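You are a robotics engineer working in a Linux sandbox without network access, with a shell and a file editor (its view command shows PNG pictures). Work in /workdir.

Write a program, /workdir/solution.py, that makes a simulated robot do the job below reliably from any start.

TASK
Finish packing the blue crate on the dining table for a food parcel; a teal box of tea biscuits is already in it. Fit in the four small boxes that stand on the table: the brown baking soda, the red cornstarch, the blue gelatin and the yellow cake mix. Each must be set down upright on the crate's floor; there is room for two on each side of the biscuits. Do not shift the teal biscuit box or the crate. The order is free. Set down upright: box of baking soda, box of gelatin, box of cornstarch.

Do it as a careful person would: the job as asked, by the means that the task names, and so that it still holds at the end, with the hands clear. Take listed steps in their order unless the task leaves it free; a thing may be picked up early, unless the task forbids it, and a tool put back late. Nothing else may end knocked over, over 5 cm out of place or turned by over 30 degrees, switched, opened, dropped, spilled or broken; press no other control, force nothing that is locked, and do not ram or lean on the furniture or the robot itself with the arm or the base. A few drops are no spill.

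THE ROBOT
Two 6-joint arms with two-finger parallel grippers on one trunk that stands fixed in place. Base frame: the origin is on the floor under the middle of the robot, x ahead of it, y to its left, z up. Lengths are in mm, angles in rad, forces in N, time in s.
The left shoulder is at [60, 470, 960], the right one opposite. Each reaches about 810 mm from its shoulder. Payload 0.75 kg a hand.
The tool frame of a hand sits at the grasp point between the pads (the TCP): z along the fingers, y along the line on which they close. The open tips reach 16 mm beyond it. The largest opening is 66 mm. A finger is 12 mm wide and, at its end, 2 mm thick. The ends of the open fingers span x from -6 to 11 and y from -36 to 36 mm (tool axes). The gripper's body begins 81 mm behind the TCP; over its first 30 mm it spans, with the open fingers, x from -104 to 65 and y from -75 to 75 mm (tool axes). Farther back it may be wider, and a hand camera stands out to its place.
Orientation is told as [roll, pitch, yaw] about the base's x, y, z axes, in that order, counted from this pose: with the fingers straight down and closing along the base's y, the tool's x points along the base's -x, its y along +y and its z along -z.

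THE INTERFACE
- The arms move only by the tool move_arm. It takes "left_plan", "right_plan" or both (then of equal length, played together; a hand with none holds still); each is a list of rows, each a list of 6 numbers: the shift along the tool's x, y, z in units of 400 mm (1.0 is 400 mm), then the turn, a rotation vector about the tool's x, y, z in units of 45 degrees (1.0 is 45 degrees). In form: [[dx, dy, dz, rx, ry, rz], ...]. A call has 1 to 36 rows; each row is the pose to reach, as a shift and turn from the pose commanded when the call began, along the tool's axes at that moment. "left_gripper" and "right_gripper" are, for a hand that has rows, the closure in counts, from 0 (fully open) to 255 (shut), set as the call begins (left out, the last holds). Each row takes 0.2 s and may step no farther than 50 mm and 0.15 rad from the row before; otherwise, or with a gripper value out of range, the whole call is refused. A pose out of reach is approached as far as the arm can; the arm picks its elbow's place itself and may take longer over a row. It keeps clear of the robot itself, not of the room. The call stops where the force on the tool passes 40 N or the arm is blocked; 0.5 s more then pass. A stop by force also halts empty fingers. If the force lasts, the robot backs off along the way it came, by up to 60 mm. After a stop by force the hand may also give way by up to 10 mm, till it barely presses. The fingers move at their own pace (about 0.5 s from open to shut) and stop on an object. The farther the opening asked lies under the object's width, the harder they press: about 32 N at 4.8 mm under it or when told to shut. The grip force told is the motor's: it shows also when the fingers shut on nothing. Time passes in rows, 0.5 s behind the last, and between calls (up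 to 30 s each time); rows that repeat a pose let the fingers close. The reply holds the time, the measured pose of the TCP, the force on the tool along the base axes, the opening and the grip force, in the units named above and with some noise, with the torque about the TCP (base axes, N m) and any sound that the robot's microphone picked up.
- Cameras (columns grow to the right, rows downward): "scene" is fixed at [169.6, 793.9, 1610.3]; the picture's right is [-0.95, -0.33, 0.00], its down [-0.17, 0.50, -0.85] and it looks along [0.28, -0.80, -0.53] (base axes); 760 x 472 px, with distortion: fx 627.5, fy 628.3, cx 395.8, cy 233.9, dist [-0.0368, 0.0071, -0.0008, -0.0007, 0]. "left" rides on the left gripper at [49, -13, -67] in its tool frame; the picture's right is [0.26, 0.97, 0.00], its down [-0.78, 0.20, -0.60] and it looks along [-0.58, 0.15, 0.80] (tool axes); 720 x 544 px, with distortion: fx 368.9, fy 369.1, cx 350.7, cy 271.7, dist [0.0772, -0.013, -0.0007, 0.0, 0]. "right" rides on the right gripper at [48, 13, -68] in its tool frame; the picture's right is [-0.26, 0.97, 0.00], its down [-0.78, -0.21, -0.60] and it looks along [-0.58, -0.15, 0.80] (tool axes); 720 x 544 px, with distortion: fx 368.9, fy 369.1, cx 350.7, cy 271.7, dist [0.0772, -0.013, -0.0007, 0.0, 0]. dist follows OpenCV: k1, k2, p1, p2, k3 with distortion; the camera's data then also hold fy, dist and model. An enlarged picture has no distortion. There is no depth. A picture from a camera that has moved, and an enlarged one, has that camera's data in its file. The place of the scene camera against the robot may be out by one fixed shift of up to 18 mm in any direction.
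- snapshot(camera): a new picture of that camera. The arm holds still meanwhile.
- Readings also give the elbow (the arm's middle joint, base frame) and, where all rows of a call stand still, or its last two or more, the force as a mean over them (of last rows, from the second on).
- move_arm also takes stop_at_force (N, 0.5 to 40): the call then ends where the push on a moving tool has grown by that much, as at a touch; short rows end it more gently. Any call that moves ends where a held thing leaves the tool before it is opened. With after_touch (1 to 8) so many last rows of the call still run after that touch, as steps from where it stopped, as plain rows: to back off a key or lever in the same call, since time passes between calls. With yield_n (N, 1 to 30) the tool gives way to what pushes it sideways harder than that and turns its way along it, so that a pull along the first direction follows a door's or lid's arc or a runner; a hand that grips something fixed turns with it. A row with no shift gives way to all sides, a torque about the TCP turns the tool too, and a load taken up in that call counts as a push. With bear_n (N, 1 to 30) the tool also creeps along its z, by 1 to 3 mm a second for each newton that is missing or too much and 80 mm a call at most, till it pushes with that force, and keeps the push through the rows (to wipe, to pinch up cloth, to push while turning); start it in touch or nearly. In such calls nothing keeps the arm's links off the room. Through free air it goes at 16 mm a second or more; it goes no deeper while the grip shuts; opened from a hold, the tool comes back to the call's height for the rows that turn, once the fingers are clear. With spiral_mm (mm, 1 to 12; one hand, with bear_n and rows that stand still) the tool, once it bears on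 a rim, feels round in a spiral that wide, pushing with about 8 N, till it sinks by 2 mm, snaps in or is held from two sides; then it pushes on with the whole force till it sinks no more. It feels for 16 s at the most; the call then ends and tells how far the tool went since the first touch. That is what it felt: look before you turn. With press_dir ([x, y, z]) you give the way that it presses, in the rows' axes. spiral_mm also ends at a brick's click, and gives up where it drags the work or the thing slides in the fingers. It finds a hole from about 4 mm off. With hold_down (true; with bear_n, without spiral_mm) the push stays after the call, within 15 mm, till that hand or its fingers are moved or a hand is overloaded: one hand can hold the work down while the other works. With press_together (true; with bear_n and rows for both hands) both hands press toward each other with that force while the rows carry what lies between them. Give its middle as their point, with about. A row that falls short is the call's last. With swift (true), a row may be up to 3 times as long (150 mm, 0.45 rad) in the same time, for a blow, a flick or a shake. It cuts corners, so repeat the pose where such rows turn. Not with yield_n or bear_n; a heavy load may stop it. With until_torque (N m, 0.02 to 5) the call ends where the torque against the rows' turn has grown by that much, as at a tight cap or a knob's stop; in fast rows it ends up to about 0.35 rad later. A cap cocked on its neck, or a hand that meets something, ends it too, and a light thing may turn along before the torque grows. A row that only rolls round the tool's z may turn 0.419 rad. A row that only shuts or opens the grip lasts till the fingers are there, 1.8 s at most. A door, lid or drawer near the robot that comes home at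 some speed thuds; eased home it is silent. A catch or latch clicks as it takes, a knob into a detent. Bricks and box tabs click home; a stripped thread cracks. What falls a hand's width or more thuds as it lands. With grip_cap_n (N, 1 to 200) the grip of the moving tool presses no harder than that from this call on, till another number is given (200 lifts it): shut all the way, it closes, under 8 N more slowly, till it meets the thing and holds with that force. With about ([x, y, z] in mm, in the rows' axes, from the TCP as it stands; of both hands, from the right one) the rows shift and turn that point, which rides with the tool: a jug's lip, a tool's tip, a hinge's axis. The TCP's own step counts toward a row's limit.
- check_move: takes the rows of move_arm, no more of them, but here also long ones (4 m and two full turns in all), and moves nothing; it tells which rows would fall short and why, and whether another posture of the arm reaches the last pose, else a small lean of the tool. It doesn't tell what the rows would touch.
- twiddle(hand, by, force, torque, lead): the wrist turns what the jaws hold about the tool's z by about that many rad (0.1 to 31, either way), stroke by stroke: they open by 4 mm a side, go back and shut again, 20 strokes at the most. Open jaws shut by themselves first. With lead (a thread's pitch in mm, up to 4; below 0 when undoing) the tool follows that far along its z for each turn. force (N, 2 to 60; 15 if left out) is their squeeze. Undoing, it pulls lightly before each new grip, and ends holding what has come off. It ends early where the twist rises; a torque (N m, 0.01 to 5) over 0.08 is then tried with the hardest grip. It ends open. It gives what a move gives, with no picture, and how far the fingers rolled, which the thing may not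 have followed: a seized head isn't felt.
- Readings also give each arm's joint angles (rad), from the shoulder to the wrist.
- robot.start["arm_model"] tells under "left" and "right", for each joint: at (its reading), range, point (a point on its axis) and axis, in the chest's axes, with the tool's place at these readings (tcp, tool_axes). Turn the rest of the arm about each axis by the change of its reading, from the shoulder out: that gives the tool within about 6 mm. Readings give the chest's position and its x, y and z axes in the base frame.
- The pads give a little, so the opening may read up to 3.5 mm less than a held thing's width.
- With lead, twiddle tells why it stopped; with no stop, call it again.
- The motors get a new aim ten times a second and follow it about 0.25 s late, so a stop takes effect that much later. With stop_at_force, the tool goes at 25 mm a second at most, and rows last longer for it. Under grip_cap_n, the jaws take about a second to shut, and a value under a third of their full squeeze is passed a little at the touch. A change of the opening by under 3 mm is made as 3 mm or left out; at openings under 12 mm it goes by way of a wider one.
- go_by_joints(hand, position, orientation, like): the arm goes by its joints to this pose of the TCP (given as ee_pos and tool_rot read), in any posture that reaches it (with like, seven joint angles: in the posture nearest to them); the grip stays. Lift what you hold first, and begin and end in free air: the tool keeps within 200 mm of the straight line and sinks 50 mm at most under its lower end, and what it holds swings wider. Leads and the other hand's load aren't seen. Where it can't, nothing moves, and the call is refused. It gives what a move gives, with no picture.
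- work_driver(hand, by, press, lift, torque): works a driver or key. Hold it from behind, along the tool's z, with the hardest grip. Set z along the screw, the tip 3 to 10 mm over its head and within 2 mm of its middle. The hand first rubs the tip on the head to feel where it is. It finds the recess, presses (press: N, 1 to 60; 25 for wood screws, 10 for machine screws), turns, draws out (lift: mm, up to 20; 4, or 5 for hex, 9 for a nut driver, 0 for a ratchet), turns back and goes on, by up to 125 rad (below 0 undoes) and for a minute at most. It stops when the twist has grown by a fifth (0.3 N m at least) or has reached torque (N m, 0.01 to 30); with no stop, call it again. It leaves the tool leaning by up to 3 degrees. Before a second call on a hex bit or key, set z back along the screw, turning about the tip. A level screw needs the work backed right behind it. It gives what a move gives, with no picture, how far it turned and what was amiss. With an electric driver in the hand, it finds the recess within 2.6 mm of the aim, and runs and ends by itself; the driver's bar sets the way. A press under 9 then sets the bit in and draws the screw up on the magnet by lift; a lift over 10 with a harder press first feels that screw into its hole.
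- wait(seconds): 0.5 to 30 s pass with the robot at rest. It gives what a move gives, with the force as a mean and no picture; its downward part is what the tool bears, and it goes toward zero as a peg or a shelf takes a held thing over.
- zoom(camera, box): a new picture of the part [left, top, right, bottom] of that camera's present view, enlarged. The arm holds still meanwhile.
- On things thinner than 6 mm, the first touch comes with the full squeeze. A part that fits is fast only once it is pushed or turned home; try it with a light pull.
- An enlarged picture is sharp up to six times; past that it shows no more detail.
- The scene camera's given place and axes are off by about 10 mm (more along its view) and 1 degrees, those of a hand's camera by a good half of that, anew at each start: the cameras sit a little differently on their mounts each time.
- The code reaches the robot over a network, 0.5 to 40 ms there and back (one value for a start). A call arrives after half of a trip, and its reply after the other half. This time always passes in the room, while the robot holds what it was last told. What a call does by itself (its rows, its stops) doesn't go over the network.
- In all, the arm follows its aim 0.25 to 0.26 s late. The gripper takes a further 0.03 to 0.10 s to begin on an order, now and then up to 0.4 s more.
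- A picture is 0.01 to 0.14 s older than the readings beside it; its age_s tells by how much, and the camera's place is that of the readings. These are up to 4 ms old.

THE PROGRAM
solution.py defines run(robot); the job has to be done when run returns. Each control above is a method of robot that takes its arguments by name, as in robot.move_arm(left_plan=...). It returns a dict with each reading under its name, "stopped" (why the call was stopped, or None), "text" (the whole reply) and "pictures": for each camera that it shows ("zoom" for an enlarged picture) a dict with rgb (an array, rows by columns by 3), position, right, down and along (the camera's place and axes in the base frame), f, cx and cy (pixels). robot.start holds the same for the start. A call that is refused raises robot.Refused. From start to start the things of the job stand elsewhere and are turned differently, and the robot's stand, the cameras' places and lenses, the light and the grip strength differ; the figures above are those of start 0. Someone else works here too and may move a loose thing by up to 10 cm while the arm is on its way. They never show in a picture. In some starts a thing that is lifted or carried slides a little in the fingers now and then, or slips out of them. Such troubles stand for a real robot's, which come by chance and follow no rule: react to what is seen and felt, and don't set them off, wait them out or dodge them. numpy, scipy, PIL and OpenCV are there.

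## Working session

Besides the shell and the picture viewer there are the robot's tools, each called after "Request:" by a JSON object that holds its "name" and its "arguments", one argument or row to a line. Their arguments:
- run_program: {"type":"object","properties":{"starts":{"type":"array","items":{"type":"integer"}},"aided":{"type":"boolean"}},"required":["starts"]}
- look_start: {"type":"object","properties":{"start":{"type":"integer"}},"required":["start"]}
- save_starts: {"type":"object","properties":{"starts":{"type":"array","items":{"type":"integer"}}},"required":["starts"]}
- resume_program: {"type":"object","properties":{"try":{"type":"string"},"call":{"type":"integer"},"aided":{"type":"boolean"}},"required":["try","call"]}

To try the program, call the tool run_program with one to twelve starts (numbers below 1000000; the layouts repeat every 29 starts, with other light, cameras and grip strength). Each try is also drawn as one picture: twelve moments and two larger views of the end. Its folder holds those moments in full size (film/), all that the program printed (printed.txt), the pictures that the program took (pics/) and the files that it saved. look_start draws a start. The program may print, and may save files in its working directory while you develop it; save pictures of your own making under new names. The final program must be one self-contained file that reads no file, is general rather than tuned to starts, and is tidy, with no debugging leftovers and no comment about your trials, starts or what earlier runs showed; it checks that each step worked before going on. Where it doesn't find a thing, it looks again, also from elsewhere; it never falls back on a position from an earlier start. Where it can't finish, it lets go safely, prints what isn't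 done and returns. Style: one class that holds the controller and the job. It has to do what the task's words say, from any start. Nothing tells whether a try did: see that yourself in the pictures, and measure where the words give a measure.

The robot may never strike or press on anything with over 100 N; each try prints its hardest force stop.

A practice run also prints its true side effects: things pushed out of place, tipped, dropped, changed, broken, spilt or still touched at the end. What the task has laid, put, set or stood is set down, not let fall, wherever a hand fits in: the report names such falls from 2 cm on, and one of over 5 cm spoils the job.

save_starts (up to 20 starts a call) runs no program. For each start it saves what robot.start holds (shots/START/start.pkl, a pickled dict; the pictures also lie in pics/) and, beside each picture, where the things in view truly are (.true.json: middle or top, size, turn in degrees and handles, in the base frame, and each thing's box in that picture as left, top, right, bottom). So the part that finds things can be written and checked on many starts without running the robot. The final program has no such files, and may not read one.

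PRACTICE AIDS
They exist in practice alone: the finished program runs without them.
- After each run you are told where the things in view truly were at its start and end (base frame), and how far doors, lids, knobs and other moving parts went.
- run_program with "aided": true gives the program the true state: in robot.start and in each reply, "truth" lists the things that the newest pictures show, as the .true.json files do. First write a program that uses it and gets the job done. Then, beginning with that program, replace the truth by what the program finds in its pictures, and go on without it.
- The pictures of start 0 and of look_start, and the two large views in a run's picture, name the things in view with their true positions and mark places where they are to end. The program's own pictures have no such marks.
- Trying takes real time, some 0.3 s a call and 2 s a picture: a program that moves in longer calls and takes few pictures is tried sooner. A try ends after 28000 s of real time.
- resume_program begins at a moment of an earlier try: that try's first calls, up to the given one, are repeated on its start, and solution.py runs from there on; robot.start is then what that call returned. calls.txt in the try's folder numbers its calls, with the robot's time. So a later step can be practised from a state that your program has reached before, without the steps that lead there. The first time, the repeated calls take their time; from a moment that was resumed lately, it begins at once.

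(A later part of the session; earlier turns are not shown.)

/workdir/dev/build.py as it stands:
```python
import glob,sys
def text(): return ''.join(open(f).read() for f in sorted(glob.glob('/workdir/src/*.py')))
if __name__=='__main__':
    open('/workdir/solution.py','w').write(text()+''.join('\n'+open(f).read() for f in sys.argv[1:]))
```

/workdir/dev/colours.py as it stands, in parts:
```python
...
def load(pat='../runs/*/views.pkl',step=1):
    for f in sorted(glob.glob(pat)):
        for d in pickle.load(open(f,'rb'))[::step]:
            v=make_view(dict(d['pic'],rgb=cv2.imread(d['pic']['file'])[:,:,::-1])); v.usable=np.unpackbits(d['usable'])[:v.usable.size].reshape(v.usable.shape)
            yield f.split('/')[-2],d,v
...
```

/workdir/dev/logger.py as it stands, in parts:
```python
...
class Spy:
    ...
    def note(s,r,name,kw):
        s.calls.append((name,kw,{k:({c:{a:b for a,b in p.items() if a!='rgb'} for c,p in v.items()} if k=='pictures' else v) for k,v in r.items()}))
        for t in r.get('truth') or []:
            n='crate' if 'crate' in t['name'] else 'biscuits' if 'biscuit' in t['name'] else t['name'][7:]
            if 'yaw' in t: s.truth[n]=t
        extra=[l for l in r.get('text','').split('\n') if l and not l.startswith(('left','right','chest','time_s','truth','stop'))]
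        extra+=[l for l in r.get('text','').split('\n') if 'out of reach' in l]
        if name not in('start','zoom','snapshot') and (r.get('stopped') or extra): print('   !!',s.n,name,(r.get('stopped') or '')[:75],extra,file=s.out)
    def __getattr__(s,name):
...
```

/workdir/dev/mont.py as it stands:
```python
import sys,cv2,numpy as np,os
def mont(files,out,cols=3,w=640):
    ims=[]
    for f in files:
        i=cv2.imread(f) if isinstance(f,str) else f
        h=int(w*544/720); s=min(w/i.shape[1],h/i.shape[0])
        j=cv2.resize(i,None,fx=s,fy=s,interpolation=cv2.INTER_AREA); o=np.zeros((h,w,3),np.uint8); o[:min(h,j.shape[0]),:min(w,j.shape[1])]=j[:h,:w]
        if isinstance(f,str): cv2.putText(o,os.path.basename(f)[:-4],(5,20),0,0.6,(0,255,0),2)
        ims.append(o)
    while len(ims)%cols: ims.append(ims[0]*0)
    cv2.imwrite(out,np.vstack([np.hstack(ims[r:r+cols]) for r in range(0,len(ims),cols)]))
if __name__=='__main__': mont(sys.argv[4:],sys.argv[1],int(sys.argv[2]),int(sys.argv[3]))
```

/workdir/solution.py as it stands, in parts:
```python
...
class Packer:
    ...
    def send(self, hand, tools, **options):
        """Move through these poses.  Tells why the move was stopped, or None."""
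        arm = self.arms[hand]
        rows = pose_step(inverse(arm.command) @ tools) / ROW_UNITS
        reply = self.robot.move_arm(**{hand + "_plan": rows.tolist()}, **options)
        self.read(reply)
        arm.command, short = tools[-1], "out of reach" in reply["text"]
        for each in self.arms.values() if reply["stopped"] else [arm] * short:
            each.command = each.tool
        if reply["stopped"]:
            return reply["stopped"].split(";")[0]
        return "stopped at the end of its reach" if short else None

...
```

View /workdir/runs/016_start92/film.png

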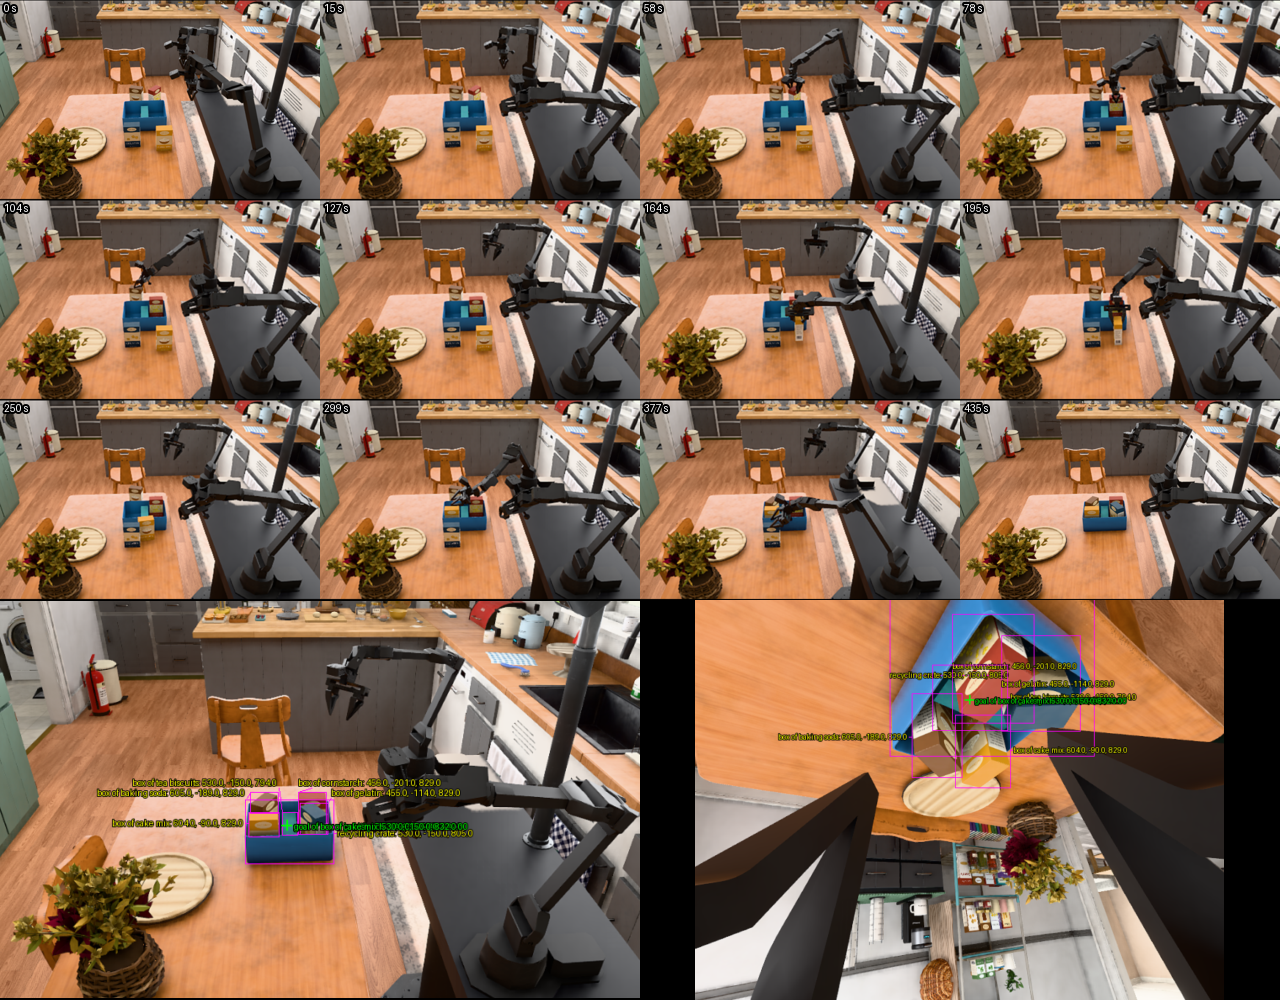

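Request:
{"name": "run_program", "arguments": {
  "starts": [99,100,101,102,103,104,105,106,107,108,109,110]
}}

```text
start 99: the program ran to its end; ended at 301 s after 193 calls; force stops 0; side effects: none; picture: runs/017_start99/film.png
truly, at the start (base frame, mm): box of baking soda middle [695.0, -345.0, 825.0], turned -161.0 degrees; recycling crate middle [530.0, -100.0, 805.0], turned 0.0 degrees; box of gelatin middle [600.0, 120.0, 825.0], turned 0.0 degrees; box of cornstarch middle [398.0, -262.0, 825.0], turned 106.0 degrees; box of cake mix middle [450.0, 120.0, 825.0], turned 0.0 degrees; box of tea biscuits middle [530.0, -100.0, 794.0], turned 90.0 degrees
truly, at the end (base frame, mm): box of baking soda middle [604.0, -137.0, 829.0], turned -120.0 degrees; recycling crate middle [530.0, -100.0, 805.0], turned 0.0 degrees; box of gelatin middle [457.0, -41.0, 829.0], turned 0.0 degrees; box of cornstarch middle [605.0, -47.0, 829.0], turned 0.0 degrees; box of cake mix middle [455.0, -140.0, 829.0], turned -60.0 degrees; box of tea biscuits middle [530.0, -100.0, 794.0], turned 90.0 degrees
truly, parts that move: near table leaf slides from 0 (shut) to 300 (open) mm: 0 at the start, 0 to 0 on the way, 0 at the end
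All four boxes stand upright in the crate.

start 100: the program ran to its end; ended at 319 s after 200 calls; force stops 0; side effects: none; picture: runs/017_start100/film.png
truly, at the start (base frame, mm): box of baking soda middle [586.0, -280.0, 825.0], turned 1.0 degrees; recycling crate middle [580.0, 50.0, 805.0], turned 0.0 degrees; box of gelatin middle [693.0, 226.0, 825.0], turned -77.0 degrees; box of cornstarch middle [436.0, -148.0, 825.0], turned 82.0 degrees; box of cake mix middle [497.0, 232.0, 825.0], turned 87.0 degrees; box of tea biscuits middle [580.0, 50.0, 794.0], turned 90.0 degrees
truly, at the end (base frame, mm): box of baking soda middle [506.0, -10.0, 829.0], turned 0.0 degrees; recycling crate middle [580.0, 50.0, 805.0], turned 0.0 degrees; box of gelatin middle [655.0, 109.0, 829.0], turned 0.0 degrees; box of cornstarch middle [507.0, 86.0, 829.0], turned 59.0 degrees; box of cake mix middle [655.0, 10.0, 829.0], turned 120.0 degrees
truly, parts that move: far table leaf slides from 0 (shut) to 300 (open) mm: 0 at the start, 0 to 0 on the way, 0 at the end; near table leaf slides from 0 (shut) to 300 (open) mm: 0 at the start, 0 to 0 on the way, 0 at the end
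All four boxes stand upright in the crate.

start 101: the program ran to its end; ended at 366 s after 220 calls; force stops 0; side effects: none; picture: runs/017_start101/film.png
truly, at the start (base frame, mm): box of baking soda middle [698.0, -317.0, 825.0], turned 0.0 degrees; recycling crate middle [580.0, -100.0, 805.0], turned 0.0 degrees; box of gelatin middle [685.0, 189.0, 825.0], turned -173.0 degrees; box of cornstarch middle [523.0, -299.0, 825.0], turned -175.0 degrees; box of cake mix middle [534.0, 121.0, 825.0], turned -99.0 degrees; box of tea biscuits middle [580.0, -100.0, 794.0], turned 90.0 degrees
truly, at the end (base frame, mm): box of baking soda middle [506.0, -150.0, 829.0], turned 0.0 degrees; recycling crate middle [580.0, -100.0, 805.0], turned 0.0 degrees; box of gelatin middle [508.0, -65.0, 829.0], turned 120.0 degrees; box of cornstarch middle [655.0, -161.0, 829.0], turned 180.0 degrees; box of cake mix middle [656.0, -64.0, 829.0], turned 60.0 degrees
truly, parts that move: far table leaf slides from 0 (shut) to 300 (open) mm: 0 at the start, 0 to 0 on the way, 0 at the end; near table leaf slides from 0 (shut) to 300 (open) mm: 0 at the start, 0 to 0 on the way, 0 at the end
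All four boxes stand upright in the crate.

start 102: the program ran to its end; ended at 279 s after 180 calls; force stops 0; side effects: none; picture: runs/017_start102/film.png
truly, at the start (base frame, mm): box of baking soda middle [696.0, -257.0, 825.0], turned -162.0 degrees; recycling crate middle [530.0, -100.0, 805.0], turned 0.0 degrees; box of gelatin middle [600.0, 120.0, 825.0], turned 0.0 degrees; box of cornstarch middle [481.0, -359.0, 825.0], turned -168.0 degrees; box of cake mix middle [501.0, 181.0, 825.0], turned -87.0 degrees; box of tea biscuits middle [530.0, -100.0, 794.0], turned 90.0 degrees
truly, at the end (base frame, mm): box of baking soda middle [603.0, -150.0, 829.0], turned -180.0 degrees; recycling crate middle [530.0, -100.0, 805.0], turned 0.0 degrees; box of gelatin middle [606.0, -63.0, 829.0], turned -60.0 degrees; box of cornstarch middle [457.0, -149.0, 829.0], turned -180.0 degrees; box of cake mix middle [453.0, -64.0, 829.0], turned -59.0 degrees; box of tea biscuits middle [530.0, -100.0, 794.0], turned 90.0 degrees
truly, parts that move: near table leaf slides from 0 (shut) to 300 (open) mm: 0 at the start, 0 to 0 on the way, 0 at the end
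All four boxes stand upright in the crate.

start 103: the program ran to its end; ended at 330 s after 220 calls; force stops 0; side effects: none; picture: runs/017_start103/film.png
truly, at the start (base frame, mm): box of baking soda middle [600.0, -370.0, 825.0], turned 0.0 degrees; recycling crate middle [530.0, -150.0, 805.0], turned 0.0 degrees; box of gelatin middle [558.0, 90.0, 825.0], turned 130.0 degrees; box of cornstarch middle [459.0, -419.0, 825.0], turned 98.0 degrees; box of cake mix middle [531.0, 0.0, 825.0], turned 4.0 degrees; box of tea biscuits middle [530.0, -150.0, 794.0], turned 90.0 degrees
truly, at the end (base frame, mm): box of baking soda middle [454.0, -210.0, 829.0], turned 0.0 degrees; recycling crate middle [530.0, -150.0, 805.0], turned 0.0 degrees; box of gelatin middle [455.0, -115.0, 829.0], turned 120.0 degrees; box of cornstarch middle [608.0, -186.0, 829.0], turned -120.0 degrees; box of cake mix middle [604.0, -102.0, 829.0], turned 0.0 degrees; box of tea biscuits middle [530.0, -150.0, 794.0], turned 90.0 degrees
truly, parts that move: near table leaf slides from 0 (shut) to 300 (open) mm: 0 at the start, 0 to 0 on the way, 0 at the end
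Setback: the baking soda slid in the fingers.
Setback: the cornstarch is held too high.
All four boxes stand upright in the crate.

start 104: the program ran to its end; ended at 332 s after 229 calls; force stops 9, the hardest at 40 N; side effects: box was dropped, not set down; picture: runs/017_start104/film.png
truly, at the start (base frame, mm): box of baking soda middle [685.0, -327.0, 825.0], turned 174.0 degrees; recycling crate middle [530.0, -150.0, 805.0], turned 0.0 degrees; box of gelatin middle [503.0, 12.0, 825.0], turned 171.0 degrees; box of cornstarch middle [468.0, -362.0, 825.0], turned 14.0 degrees; box of cake mix middle [402.0, 75.0, 825.0], turned 92.0 degrees; box of tea biscuits middle [530.0, -150.0, 794.0], turned 90.0 degrees
truly, at the end (base frame, mm): box of baking soda middle [604.0, -210.0, 829.0], turned -180.0 degrees; recycling crate middle [530.0, -149.0, 805.0], turned 0.0 degrees; box of gelatin middle [606.0, -113.0, 829.0], turned -118.0 degrees; box of cornstarch middle [458.0, -210.0, 829.0], turned -1.0 degrees; box of cake mix middle [471.0, -145.0, 829.0], turned 89.0 degrees; box of tea biscuits middle [530.0, -150.0, 794.0], turned 90.0 degrees
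truly, parts that move: near table leaf slides from 0 (shut) to 300 (open) mm: 0 at the start, 0 to 0 on the way, 0 at the end
Setback: the cake mix slid in the fingers.
Setback: the left arm was stopped in row 4 (left hand): the force on the tool passed its limit at 40 N (the readings are from after the stop).
Setback: the left arm was stopped in row 17 (left hand): the force on the tool passed its limit at 40 N (the readings are from after the stop).
Setback: the left arm was stopped in row 11 (left hand): the force on the tool passed its limit at 40 N (the readings are from after the stop).
Setback: the left arm was stopped in row 13 (left hand): the force on the tool passed its limit at 40 N (the readings are from after the stop).
Setback: the cake mix doesn't get to its place.
Setback: the baking soda slid in the fingers.
All four boxes stand upright in the crate.

start 105: the program ran to its end; ended at 399 s after 243 calls; force stops 0; side effects: none; picture: runs/017_start105/film.png
truly, at the start (base frame, mm): box of baking soda middle [732.0, -309.0, 825.0], turned -87.0 degrees; recycling crate middle [580.0, -100.0, 805.0], turned 0.0 degrees; box of gelatin middle [589.0, 252.0, 825.0], turned -171.0 degrees; box of cornstarch middle [543.0, -421.0, 825.0], turned 141.0 degrees; box of cake mix middle [500.0, 120.0, 825.0], turned 0.0 degrees; box of tea biscuits middle [580.0, -100.0, 794.0], turned 90.0 degrees
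truly, at the end (base frame, mm): box of baking soda middle [505.0, -148.0, 829.0], turned -180.0 degrees; recycling crate middle [580.0, -100.0, 805.0], turned 0.0 degrees; box of gelatin middle [508.0, -64.0, 829.0], turned 120.0 degrees; box of cornstarch middle [653.0, -159.0, 829.0], turned -180.0 degrees; box of cake mix middle [653.0, -64.0, 829.0], turned 60.0 degrees
truly, parts that move: near table leaf slides from 0 (shut) to 300 (open) mm: 0 at the start, 0 to 0 on the way, 0 at the end; far table leaf slides from 0 (shut) to 300 (open) mm: 0 at the start, 0 to 0 on the way, 0 at the end
All four boxes stand upright in the crate.

start 106: the program ran to its end; ended at 337 s after 216 calls; force stops 0; side effects: none; picture: runs/017_start106/film.png
truly, at the start (base frame, mm): box of baking soda middle [650.0, -170.0, 825.0], turned 0.0 degrees; recycling crate middle [580.0, 50.0, 805.0], turned 0.0 degrees; box of gelatin middle [679.0, 208.0, 825.0], turned 40.0 degrees; box of cornstarch middle [549.0, -228.0, 825.0], turned 53.0 degrees; box of cake mix middle [556.0, 257.0, 825.0], turned 90.0 degrees; box of tea biscuits middle [580.0, 50.0, 794.0], turned 90.0 degrees
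truly, at the end (base frame, mm): box of baking soda middle [506.0, -10.0, 829.0], turned 0.0 degrees; recycling crate middle [580.0, 50.0, 805.0], turned 0.0 degrees; box of gelatin middle [654.0, 112.0, 829.0], turned 0.0 degrees; box of cornstarch middle [506.0, 88.0, 829.0], turned 60.0 degrees; box of cake mix middle [655.0, 11.0, 829.0], turned 121.0 degrees
truly, parts that move: far table leaf slides from 0 (shut) to 300 (open) mm: 0 at the start, 0 to 0 on the way, 0 at the end; near table leaf slides from 0 (shut) to 300 (open) mm: 0 at the start, 0 to 0 on the way, 0 at the end
All four boxes stand upright in the crate.

start 107: the program ran to its end; ended at 374 s after 234 calls; force stops 0; side effects: none; picture: runs/017_start107/film.png
truly, at the start (base frame, mm): box of baking soda middle [600.0, -370.0, 825.0], turned 0.0 degrees; recycling crate middle [530.0, -150.0, 805.0], turned 0.0 degrees; box of gelatin middle [566.0, 128.0, 825.0], turned -18.0 degrees; box of cornstarch middle [428.0, -404.0, 825.0], turned 85.0 degrees; box of cake mix middle [514.0, 50.0, 825.0], turned 175.0 degrees; box of tea biscuits middle [530.0, -150.0, 794.0], turned 90.0 degrees
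truly, at the end (base frame, mm): box of baking soda middle [456.0, -199.0, 829.0], turned 0.0 degrees; recycling crate middle [530.0, -150.0, 805.0], turned 0.0 degrees; box of gelatin middle [455.0, -114.0, 829.0], turned -60.0 degrees; box of cornstarch middle [603.0, -186.0, 829.0], turned 59.0 degrees; box of cake mix middle [604.0, -98.0, 829.0], turned 180.0 degrees; box of tea biscuits middle [530.0, -150.0, 794.0], turned 90.0 degrees
Setback: the cake mix slid in the fingers.
All four boxes stand upright in the crate.

start 108: the program ran to its end; ended at 290 s after 182 calls; force stops 0; side effects: none; picture: runs/017_start108/film.png
truly, at the start (base frame, mm): box of baking soda middle [599.0, -276.0, 825.0], turned 3.0 degrees; recycling crate middle [530.0, -100.0, 805.0], turned 0.0 degrees; box of gelatin middle [569.0, 221.0, 825.0], turned -85.0 degrees; box of cornstarch middle [476.0, -305.0, 825.0], turned 45.0 degrees; box of cake mix middle [476.0, 129.0, 825.0], turned 180.0 degrees; box of tea biscuits middle [530.0, -100.0, 794.0], turned 90.0 degrees
truly, at the end (base frame, mm): box of baking soda middle [602.0, -157.0, 829.0], turned 0.0 degrees; recycling crate middle [530.0, -100.0, 805.0], turned 0.0 degrees; box of gelatin middle [458.0, -140.0, 829.0], turned -60.0 degrees; box of cornstarch middle [604.0, -63.0, 829.0], turned 60.0 degrees; box of cake mix middle [457.0, -40.0, 829.0], turned 180.0 degrees; box of tea biscuits middle [530.0, -100.0, 794.0], turned 90.0 degrees
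truly, parts that move: near table leaf slides from 0 (shut) to 300 (open) mm: 0 at the start, 0 to 0 on the way, 0 at the end
All four boxes stand upright in the crate.

start 109: the program ran to its end; ended at 281 s after 186 calls; force stops 0; side effects: none; picture: runs/017_start109/film.png
truly, at the start (base frame, mm): box of baking soda middle [618.0, -439.0, 825.0], turned -105.0 degrees; recycling crate middle [480.0, -150.0, 805.0], turned 0.0 degrees; box of gelatin middle [550.0, 70.0, 825.0], turned 0.0 degrees; box of cornstarch middle [365.0, -404.0, 825.0], turned -89.0 degrees; box of cake mix middle [414.0, 33.0, 825.0], turned 45.0 degrees; box of tea biscuits middle [480.0, -150.0, 794.0], turned 90.0 degrees
truly, at the end (base frame, mm): box of baking soda middle [554.0, -97.0, 829.0], turned -180.0 degrees; recycling crate middle [480.0, -150.0, 805.0], turned 0.0 degrees; box of gelatin middle [407.0, -116.0, 829.0], turned -59.0 degrees; box of cornstarch middle [406.0, -199.0, 829.0], turned 180.0 degrees; box of cake mix middle [551.0, -183.0, 829.0], turned 60.0 degrees; box of tea biscuits middle [480.0, -150.0, 794.0], turned 90.0 degrees
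truly, parts that move: near table leaf slides from 0 (shut) to 300 (open) mm: 0 at the start, 0 to 0 on the way, 0 at the end
All four boxes stand upright in the crate.

start 110: the program ran to its end; ended at 291 s after 186 calls; force stops 0; side effects: none; picture: runs/017_start110/film.png
truly, at the start (base frame, mm): box of baking soda middle [650.0, -270.0, 825.0], turned 0.0 degrees; recycling crate middle [580.0, -50.0, 805.0], turned 0.0 degrees; box of gelatin middle [680.0, 192.0, 825.0], turned -71.0 degrees; box of cornstarch middle [533.0, -276.0, 825.0], turned 90.0 degrees; box of cake mix middle [499.0, 263.0, 825.0], turned -42.0 degrees
truly, at the end (base frame, mm): box of baking soda middle [653.0, -108.0, 829.0], turned 0.0 degrees; recycling crate middle [580.0, -50.0, 805.0], turned 0.0 degrees; box of gelatin middle [505.0, 10.0, 829.0], turned 0.0 degrees; box of cornstarch middle [656.0, -14.0, 829.0], turned 59.0 degrees; box of cake mix middle [507.0, -88.0, 829.0], turned -60.0 degrees
truly, parts that move: near table leaf slides from 0 (shut) to 300 (open) mm: 0 at the start, 0 to 0 on the way, 0 at the end; far table leaf slides from 0 (shut) to 300 (open) mm: 0 at the start, 0 to 0 on the way, 0 at the end
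All four boxes stand upright in the crate.
```

View /workdir/runs/017_start104/film.png

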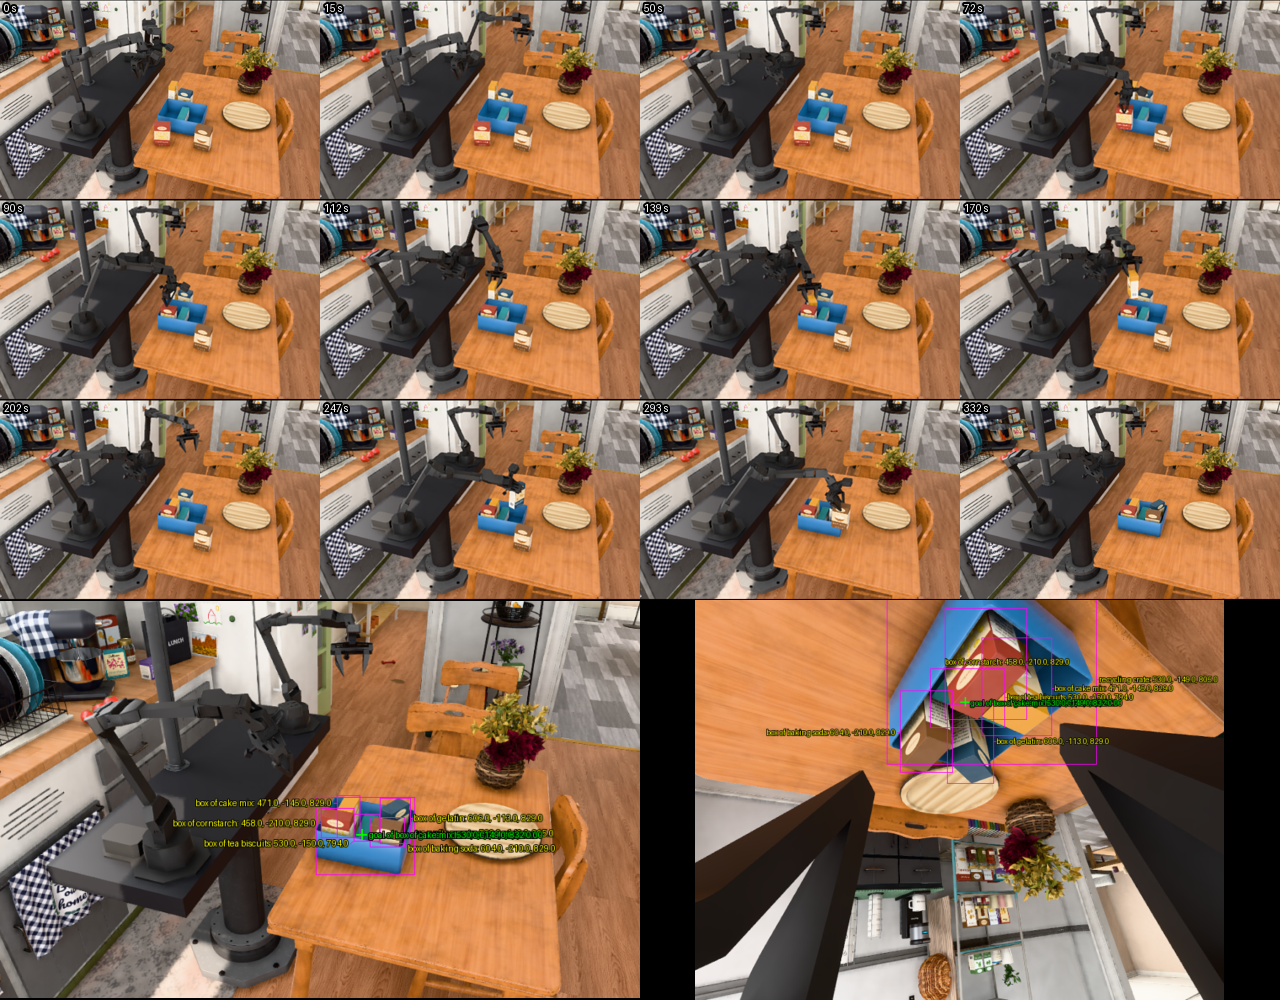

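```bash
cd /workdir; cp solution.py /workdir/dev/solution_v4.py; cp -r src /tmp/src_v4; python dev/build.py dev/logger.py; cat runs/017_start104/calls.txt | tr '\n' ';' | sed 's/move_arm/m/g; s/snapshot/s/g; s/ s / /g' | cut -c1-3500
```

```text
1 0.1 s;2 0.1 s;3 0.1 s;4 6.5 m;5 6.5 s;6 10.9 m;7 15.0 m;8 15.0 s;9 19.0 m;10 19.0 s;11 21.5 m;12 21.5 s;13 26.7 m;14 26.7 s;15 30.6 m;16 30.6 s;17 30.7 zoom;18 49.9 m;19 53.4 m;20 53.4 zoom;21 53.4 zoom;22 53.4 s;23 54.9 m;24 55.8 m;25 56.7 m;26 57.6 m;27 59.5 m;28 59.5 zoom;29 59.6 s;30 63.4 m;31 64.7 m;32 64.7 zoom;33 64.7 zoom;34 64.8 s;35 71.8 m;36 77.7 m;37 77.7 zoom;38 77.7 zoom;39 77.8 s;40 79.0 m;41 80.7 m;42 81.6 m;43 82.5 m;44 84.6 m;45 85.5 m;46 85.6 zoom;47 85.6 zoom;48 85.6 s;49 87.2 m;50 88.3 m;51 90.4 m;52 91.5 m;53 93.1 m;54 97.0 m;55 97.0 zoom;56 97.0 zoom;57 97.0 s;58 100.4 m;59 104.3 m;60 104.3 zoom;61 104.3 s;62 104.3 zoom;63 105.6 m;64 106.9 m;65 108.6 m;66 108.6 s;67 108.7 zoom;68 112.4 m;69 114.3 m;70 114.3 zoom;71 114.4 s;72 114.4 zoom;73 117.2 m;74 123.3 m;75 129.4 m;76 129.4 zoom;77 129.4 s;78 129.5 zoom;79 130.7 m;80 132.6 m;81 133.5 m;82 134.4 m;83 136.1 m;84 137.1 m;85 139.2 m;86 140.1 m;87 141.1 m;88 142.0 m;89 142.9 m;90 142.9 zoom;91 142.9 s;92 143.0 zoom;93 143.5 zoom;94 143.6 s;95 143.6 zoom;96 146.5 m;97 147.6 m;98 149.6 m;99 150.7 m;100 150.7 zoom;101 150.8 s;102 150.8 zoom;103 153.4 m;104 158.8 m;105 162.6 m;106 162.7 zoom;107 162.7 s;108 162.7 zoom;109 166.4 m;110 166.4 zoom;111 166.4 s;112 166.4 zoom;113 170.3 m;114 170.4 zoom;115 170.4 s;116 170.4 zoom;117 172.0 m;118 173.9 m;119 175.4 m;120 176.9 m;121 178.5 m;122 180.0 m;123 181.5 m;124 183.0 m;125 184.5 m;126 186.0 m;127 187.9 m;128 189.8 m;129 191.3 m;130 193.3 m;131 195.2 m;132 196.1 m;133 197.0 m;134 202.2 m;135 207.1 m;136 208.6 m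;137 208.7 zoom;138 208.7 zoom;139 208.7 s;140 212.5 m;141 217.8 m;142 222.9 m;143 222.9 zoom;144 223.0 zoom;145 223.0 s;146 224.2 m;147 226.2 m;148 226.2 zoom;149 226.2 s;150 230.0 m;151 231.3 m;152 231.3 zoom;153 231.3 zoom;154 231.4 s;155 233.4 m;156 240.1 m;157 246.8 m;158 246.8 zoom;159 246.9 zoom;160 246.9 s;161 248.4 m;162 249.3 m;163 251.0 m;164 253.1 m;165 253.1 zoom;166 253.1 zoom;167 253.2 s;168 254.4 m;169 255.9 m;170 256.8 m;171 257.9 m;172 259.1 m;173 261.4 m;174 262.3 m;175 267.0 m;176 267.0 zoom;177 267.0 zoom;178 267.1 s;179 269.1 m;180 274.0 m;181 274.0 zoom;182 274.1 zoom;183 274.1 s;184 275.5 m;185 276.4 m;186 277.3 m;187 279.0 m;188 279.9 m;189 280.0 zoom;190 280.0 s;191 281.0 m;192 284.7 m;193 286.2 m;194 286.2 zoom;195 286.2 zoom;196 286.3 s;197 292.6 m;198 298.5 m;199 298.5 zoom;200 298.5 zoom;201 298.6 s;202 298.7 zoom;203 298.8 zoom;204 298.8 s;205 304.5 m;206 310.1 m;207 310.1 zoom;208 310.1 zoom;209 310.1 s;210 311.6 m;211 312.5 m;212 314.2 m;213 316.3 m;214 316.3 zoom;215 316.4 zoom;216 316.4 s;217 317.4 m;218 318.3 m;219 319.2 m;220 320.1 m;221 321.7 m;222 322.8 m;223 324.7 m;224 325.6 m;225 327.1 m;226 331.8 m;227 331.8 zoom;228 331.9 zoom;229 331.9 s;
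```

Request:
{"name": "run_program", "arguments": {
  "starts": [104],
  "aided": true
}}

```text
start 104: the program ran to its end; ended at 307 s after 210 calls; force stops 0; side effects: none; picture: runs/018_start104/film.png
truly, at the start (base frame, mm): box of baking soda middle [685.0, -327.0, 825.0], turned 174.0 degrees; recycling crate middle [530.0, -150.0, 805.0], turned 0.0 degrees; box of gelatin middle [503.0, 12.0, 825.0], turned 171.0 degrees; box of cornstarch middle [468.0, -362.0, 825.0], turned 14.0 degrees; box of cake mix middle [402.0, 75.0, 825.0], turned 92.0 degrees; box of tea biscuits middle [530.0, -150.0, 794.0], turned 90.0 degrees
truly, at the end (base frame, mm): box of baking soda middle [604.0, -90.0, 829.0], turned -180.0 degrees; recycling crate middle [530.0, -150.0, 805.0], turned 0.0 degrees; box of gelatin middle [605.0, -190.0, 829.0], turned -120.0 degrees; box of cornstarch middle [456.0, -211.0, 829.0], turned 1.0 degrees; box of cake mix middle [459.0, -132.0, 829.0], turned 120.0 degrees; box of tea biscuits middle [530.0, -150.0, 794.0], turned 90.0 degrees
truly, parts that move: near table leaf slides from 0 (shut) to 300 (open) mm: 0 at the start, 0 to 0 on the way, 0 at the end
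Setback: the right arm was stopped in row 11 (right hand): the held thing left the tool.
Setback: the baking soda slipped out of the fingers.
All four boxes stand upright in the crate.
```

```bash
cd /workdir/runs/017_start104; ls pics/*.png | xargs -n1 basename | tr '\n' ' '; echo; python - <<'E'
import glob,json,os
calls=[l.split() for l in open('calls.txt')]
pics=[c for c in calls if c[3] in('zoom','snapshot')]
fs=[f for f in sorted(glob.glob('pics/*.json')) if not os.path.basename(f).startswith('000')]
for c,f in zip(pics,fs):
    if 58<int(c[0])<140:
        j=json.load(open(f)); print(c[0],c[1],f[5:-5],[round(x) for x in j['position']],[round(x,2) for x in j['along']])
E
ls film
```

```text
000_left.png 000_right.png 000_scene.png 001_scene.png 002_left.png 003_right.png 006_left.png 010_left.png 012_left.png 015_right.png 018_right.png 020_right.png 021_zoom.png 025_zoom.png 026_zoom.png 027_right.png 034_zoom.png 035_right.png 039_zoom.png 040_zoom.png 041_right.png 046_zoom.png 047_zoom.png 048_right.png 056_zoom.png 057_zoom.png 058_right.png 067_zoom.png 068_zoom.png 069_right.png 073_zoom.png 074_left.png 075_zoom.png 079_left.png 080_zoom.png 084_zoom.png 085_left.png 086_zoom.png 091_zoom.png 092_left.png 093_zoom.png 107_zoom.png 108_left.png 109_zoom.png 110_zoom.png 111_left.png 112_zoom.png 118_zoom.png 119_left.png 120_zoom.png 125_zoom.png 126_left.png 127_zoom.png 129_zoom.png 130_left.png 131_zoom.png 134_zoom.png 135_left.png 136_zoom.png 160_zoom.png 161_zoom.png 162_right.png 167_zoom.png 168_zoom.png 169_right.png 172_zoom.png 173_right.png 177_zoom.png 178_zoom.png 179_right.png 184_zoom.png 185_zoom.png 186_right.png 191_zoom.png 192_zoom.png 193_right.png 203_zoom.png 204_zoom.png 205_right.png 208_zoom.png 209_zoom.png 210_right.png 217_zoom.png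 218_right.png 222_zoom.png 223_zoom.png 224_right.png 228_zoom.png 229_zoom.png 230_right.png 231_zoom.png 232_zoom.png 233_right.png 237_zoom.png 238_zoom.png 239_right.png 244_zoom.png 245_zoom.png 246_right.png 258_zoom.png 259_zoom.png 260_right.png 
60 104.3 073_zoom [822, -1437, 1757] [-0.24, 0.82, -0.52]
61 104.3 074_left [379, 153, 941] [0.16, -0.99, -0.01]
62 104.3 075_zoom [296, -398, 1154] [0.34, 0.92, -0.21]
66 108.6 079_left [380, 164, 872] [0.17, -0.99, -0.02]
67 108.7 080_zoom [296, -398, 1154] [0.34, 0.92, -0.21]
70 114.3 084_zoom [822, -1437, 1757] [-0.24, 0.82, -0.52]
71 114.4 085_left [382, 163, 892] [0.17, -0.99, -0.02]
72 114.4 086_zoom [296, -398, 1153] [0.34, 0.92, -0.21]
76 129.4 091_zoom [822, -1437, 1757] [-0.24, 0.82, -0.52]
77 129.4 092_left [393, -61, 1047] [0.61, -0.79, 0.05]
78 129.5 093_zoom [301, -397, 1153] [0.57, 0.71, -0.42]
90 142.9 107_zoom [822, -1437, 1757] [-0.24, 0.82, -0.52]
91 142.9 108_left [394, -67, 894] [0.61, -0.79, 0.04]
92 143.0 109_zoom [302, -397, 1153] [0.57, 0.71, -0.41]
93 143.5 110_zoom [822, -1437, 1757] [-0.24, 0.82, -0.52]
94 143.6 111_left [394, -67, 894] [0.61, -0.79, 0.04]
95 143.6 112_zoom [302, -397, 1153] [0.57, 0.71, -0.41]
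100 150.7 118_zoom [822, -1437, 1757] [-0.24, 0.82, -0.52]
101 150.8 119_left [393, -69, 915] [0.61, -0.79, 0.01]
102 150.8 120_zoom [302, -397, 1153] [0.57, 0.71, -0.42]
106 162.7 125_zoom [822, -1437, 1757] [-0.24, 0.82, -0.52]
107 162.7 126_left [395, -68, 1054] [0.62, -0.78, 0.04]
108 162.7 127_zoom [302, -397, 1153] [0.57, 0.71, -0.42]
110 166.4 129_zoom [822, -1437, 1757] [-0.24, 0.82, -0.52]
111 166.4 130_left [392, -65, 1065] [0.62, -0.78, 0.06]
112 166.4 131_zoom [302, -397, 1153] [0.57, 0.71, -0.42]
114 170.4 134_zoom [822, -1437, 1757] [-0.24, 0.82, -0.52]
115 170.4 135_left [393, -66, 1068] [0.62, -0.78, 0.09]
116 170.4 136_zoom [302, -398, 1153] [0.57, 0.71, -0.42]
137 208.7 160_zoom [822, -1437, 1757] [-0.24, 0.82, -0.52]
138 208.7 161_zoom [297, 405, 1151] [0.52, -0.84, -0.18]
139 208.7 162_right [298, -398, 1154] [0.71, 0.57, -0.42]
00_0s.png
01_15s.png
02_50s.png
03_72s.png
04_90s.png
05_112s.png
06_139s.png
07_170s.png
08_202s.png
09_247s.png
10_293s.png
11_332s.png
```

```bash
cd /workdir; sed -n '/CHOOSE  cake/,/LET GO cake/p' runs/018_start104/log.txt | grep -v follow | cut -c1-220
```

```text
 59 CHOOSE  cake mix left lean 55 from [400.5  73.1 822.6] 93 to [ 456.1 -132.7  826.8] -60 PACKS cost 9.9 1.0s
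 60  drive right 9 to [ 328.9 -324.2 1127.3] miss [-2.1 -0.6 -1.9] max 2.1 q [  5.3 -21.9 107.9  37.1  82.6 -73.9] bias [ 0.6  0.5 -0.5 -0.5 -0.2  0.7] F [-2.4  1.8  1. ] w 66.0 S 603
 61  drive left 16 to [400.1  81.1 938.7] miss [-7.5 -9.   2.7] max 9.0 q [-35.7  19.  105.  -73.   42.5 104.9] bias [-0.3  0.6 -0.1  0.8  0.1 -0.7] F [-9.8 10.6  1.9] w 66.0 S 1076
 64    adopt cake mix merit 91 s:0.88/143 l:0.90/27 r:0.88/177 at [400.5  73.6 823. ] yaw 93 tilt 0.1 ERR [-1.9  0.8 -0.2] 0.6
 65  drive left 2 to [400.2  81.6 938.7] miss [-2.6 -2.3  1.3] max 2.6 q [-34.3  19.3 105.3 -73.4  43.7 105.3] bias [-0.1  0.5  0.   0.8 -0.3 -0.6] F [ 1.6 -2.6  5.6] w 66.0 S 1075
 66  drive left 3 to [400.2  81.6 919.3] miss [-0.8  1.1 -0.6] max 1.1 q [-34.   21.3 106.5 -76.2  42.6 109.7] bias [-0.1  0.5  0.   0.4 -0.4 -0.4] F [ 2.9 -1.9  5.3] w 66.0 S 1082
 67  drive left 5 to [400.2  81.6 874.3] miss [2.1 0.4 1.3] max 2.1 q [-34.   26.8 107.7 -84.1  40.9 119.9] bias [-0.2  0.5  0.3  0.1 -0.  -0. ] F [ 4.3 -0.5  4.4] w 66.0 S 1109
 69    adopt cake mix merit 53 l:0.87/28 r:0.88/177 at [400.4  74.4 822.8] yaw 93 tilt 0.0 ERR [-2.   1.5 -0.2] 0.6
 70  fingers left 0 43.7
 71  drive left 3 to [400.5  81.1 898.9] miss [-2.8  1.1 -3.1] max 3.6 q [-34.2  24.  107.5 -80.1  41.8 114.3] bias [-0.1  0.3  0.2 -0.1 -0.3  0.1] F [ -2.2   0.3 -13. ] w 43.7 S 1093
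 74    adopt cake mix merit 62 s:0.78/147 l:0.80/24 r:0.82/166 at [398.3  77.9 842.7] yaw -87 tilt 1.1 ERR [-2.1  4.  -2.4] 0.5
 74   hold cake mix pads [ 2.5  0.4 43. ] lean 55.4 y axis [-0.2 57.3  0.3]
 74 CHOOSE held cake mix left lean 55 from [397.9  77.  843.2] -87 to [ 456.1 -132.5  827.3] -60 PACKS cost 8.0 0.6s
 75  drive right 7 to [ 347.9 -342.7 1111. ] miss [0.9 1.7 2.3] max 2.3 q [ 12.  -21.1 105.5  19.8  76.8 -49.2] bias [ 0.2  0.6 -0.4 -0.2  0.2  0.4] F [-9.9 -4.  -7.7] w 66.0 S 615
 77  drive left 50 to [ 450.2 -122.7 1039.5] miss [-2.7 -0.7  9.3] max 9.7 q [-56.   41.5  45.6  -4.7  37.3   6.1] bias [-0.   0.9  0.1 -0.2 -0.4  0.1] F [-19.2  29.1 -10.5] w 43.7 S 1495
 80    adopt cake mix merit 79 s:0.83/164 l:0.85/23 r:0.85/168 at [ 452.3 -129.3  998.1] yaw -60 tilt 0.9 ERR [-1.   1.7 -1. ] 0.2
 80   hold cake mix pads [ 0.7  0.5 42.1] lean 55.1 y axis [-0.2 57.3  0.2]
 81  drive left 2 to [ 452.7 -125.9 1041.6] miss [-1.3 -0.5  1.4] max 1.6 q [-55.9  43.9  41.7  -4.6  39.6   5.7] bias [ 0.   0.9  0.3 -0.1 -0.6  0.3] F [-14.1  22.4  -7.9] w 43.7 S 1515
 82  drive left 7 to [ 452.7 -125.9  986.7] miss [-0.6 -2.7  2.6] max 3.9 q [-55.9  44.1  52.1  -6.6  28.2   8.3] bias [ 0.1  0.9  0.2  0.3  0.1 -0.2] F [ 4.1 -7.5  3. ] w 43.7 S 1517
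 83  drive left 1 to [ 452.7 -125.9  986.7] miss [-0.6  2.  -1.5] max 2.7 q [-55.9  44.1  52.1  -5.2  29.4   7. ] bias [ 0.1  1.   0.  -0.2 -0.1  0.2] F [-13.   19.   -4.9] w 43.7 S 1515
 84  drive left 1 to [ 452.7 -125.9  986.7] miss [ 1.5 -1.4  1.6] max 1.9 q [-55.7  44.7  50.9  -6.5  29.4   7.9] bias [ 0.1  0.6  0.8  0.2 -0.3 -0. ] F [-19.1  26.6  -8.4] w 43.7 S 1522
 85  drive left 5 to [ 452.7 -125.9  948.7] miss [1.7 1.2 2.5] max 2.6 q [-55.7  45.7  56.   -7.4  23.5   9.4] bias [-0.   0.7  1.   0.2 -0.4 -0.2] F [ 5.  -6.2  3. ] w 43.7 S 1521
 86  drive left 1 to [ 452.7 -125.9  948.7] miss [-0.4 -0.3 -1.8] max 2.1 q [-55.8  46.   56.4  -7.7  22.9   9. ] bias [-0.1  0.6  0.8  0.4 -0.1 -0. ] F [-5.6 10.3 -1.8] w 43.7 S 1522
 87  drive left 7 to [ 452.7 -125.9  892.7] miss [-1.3 -0.2  2.1] max 2.2 q [-56.   49.5  59.9  -9.7  15.9  11.8] bias [ 0.1  0.8  0.8 -0.1 -0.1  0.4] F [ 3.2 -4.7  2.6] w 43.7 S 1531
 90    adopt cake mix merit 27 s:0.75/95 l:0.80/24 r:0.73/98 at [ 454.6 -131.3  841.8] yaw -60 tilt 0.7 ERR [-0.6  3.6 -2.3] 0.2
 90   hold cake mix pads [ 1.4  0.8 42.9] lean 55.5 y axis [-0.3 57.3  0.4]
 91  drive left 1 to [ 453.  -126.2  889.6] miss [-2.6 -0.4 -1.2] max 3.2 q [-56.   50.2  59.9 -11.1  15.4  13.2] bias [ 0.2  0.7  0.9 -0.  -0.5  0.2] F [ 1.2 -4.   1.9] w 43.7 S 1533
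 92  drive left 1 to [ 453.4 -126.8  889.6] miss [ 0.7  1.3 -0.6] max 1.4 q [-55.7  50.2  60.  -10.8  14.9  13.1] bias [ 0.1  0.8  0.7  0.  -0.5  0. ] F [-8.9  9.9  1. ] w 43.7 S 1533
 93  drive left 2 to [ 454.  -125.5  876.4] miss [1.3 1.  1.7] max 1.9 q [-55.7  51.   60.8 -11.   12.9  13.1] bias [ 0.1  0.8  0.7  0.  -0.5  0. ] F [ 0.3 -3.1  3. ] w 43.7 S 1534
 94 LET GO cake mix at [ 458.2 -130.5  825.8] yaw -59 tilt 0.2 ERR [-0.9  2.3 -2.4] 0.7 TRUE [459.0, -131.0, 830.0] 120.0 1
```

```bash
cd /workdir/runs/017_start104/pics; python ../../../dev/mont.py /tmp/m.jpg 3 560 091_zoom.png 092_left.png 093_zoom.png 107_zoom.png 108_left.png 109_zoom.png 125_zoom.png 127_zoom.png 136_zoom.png
```

```text
(no output)
```

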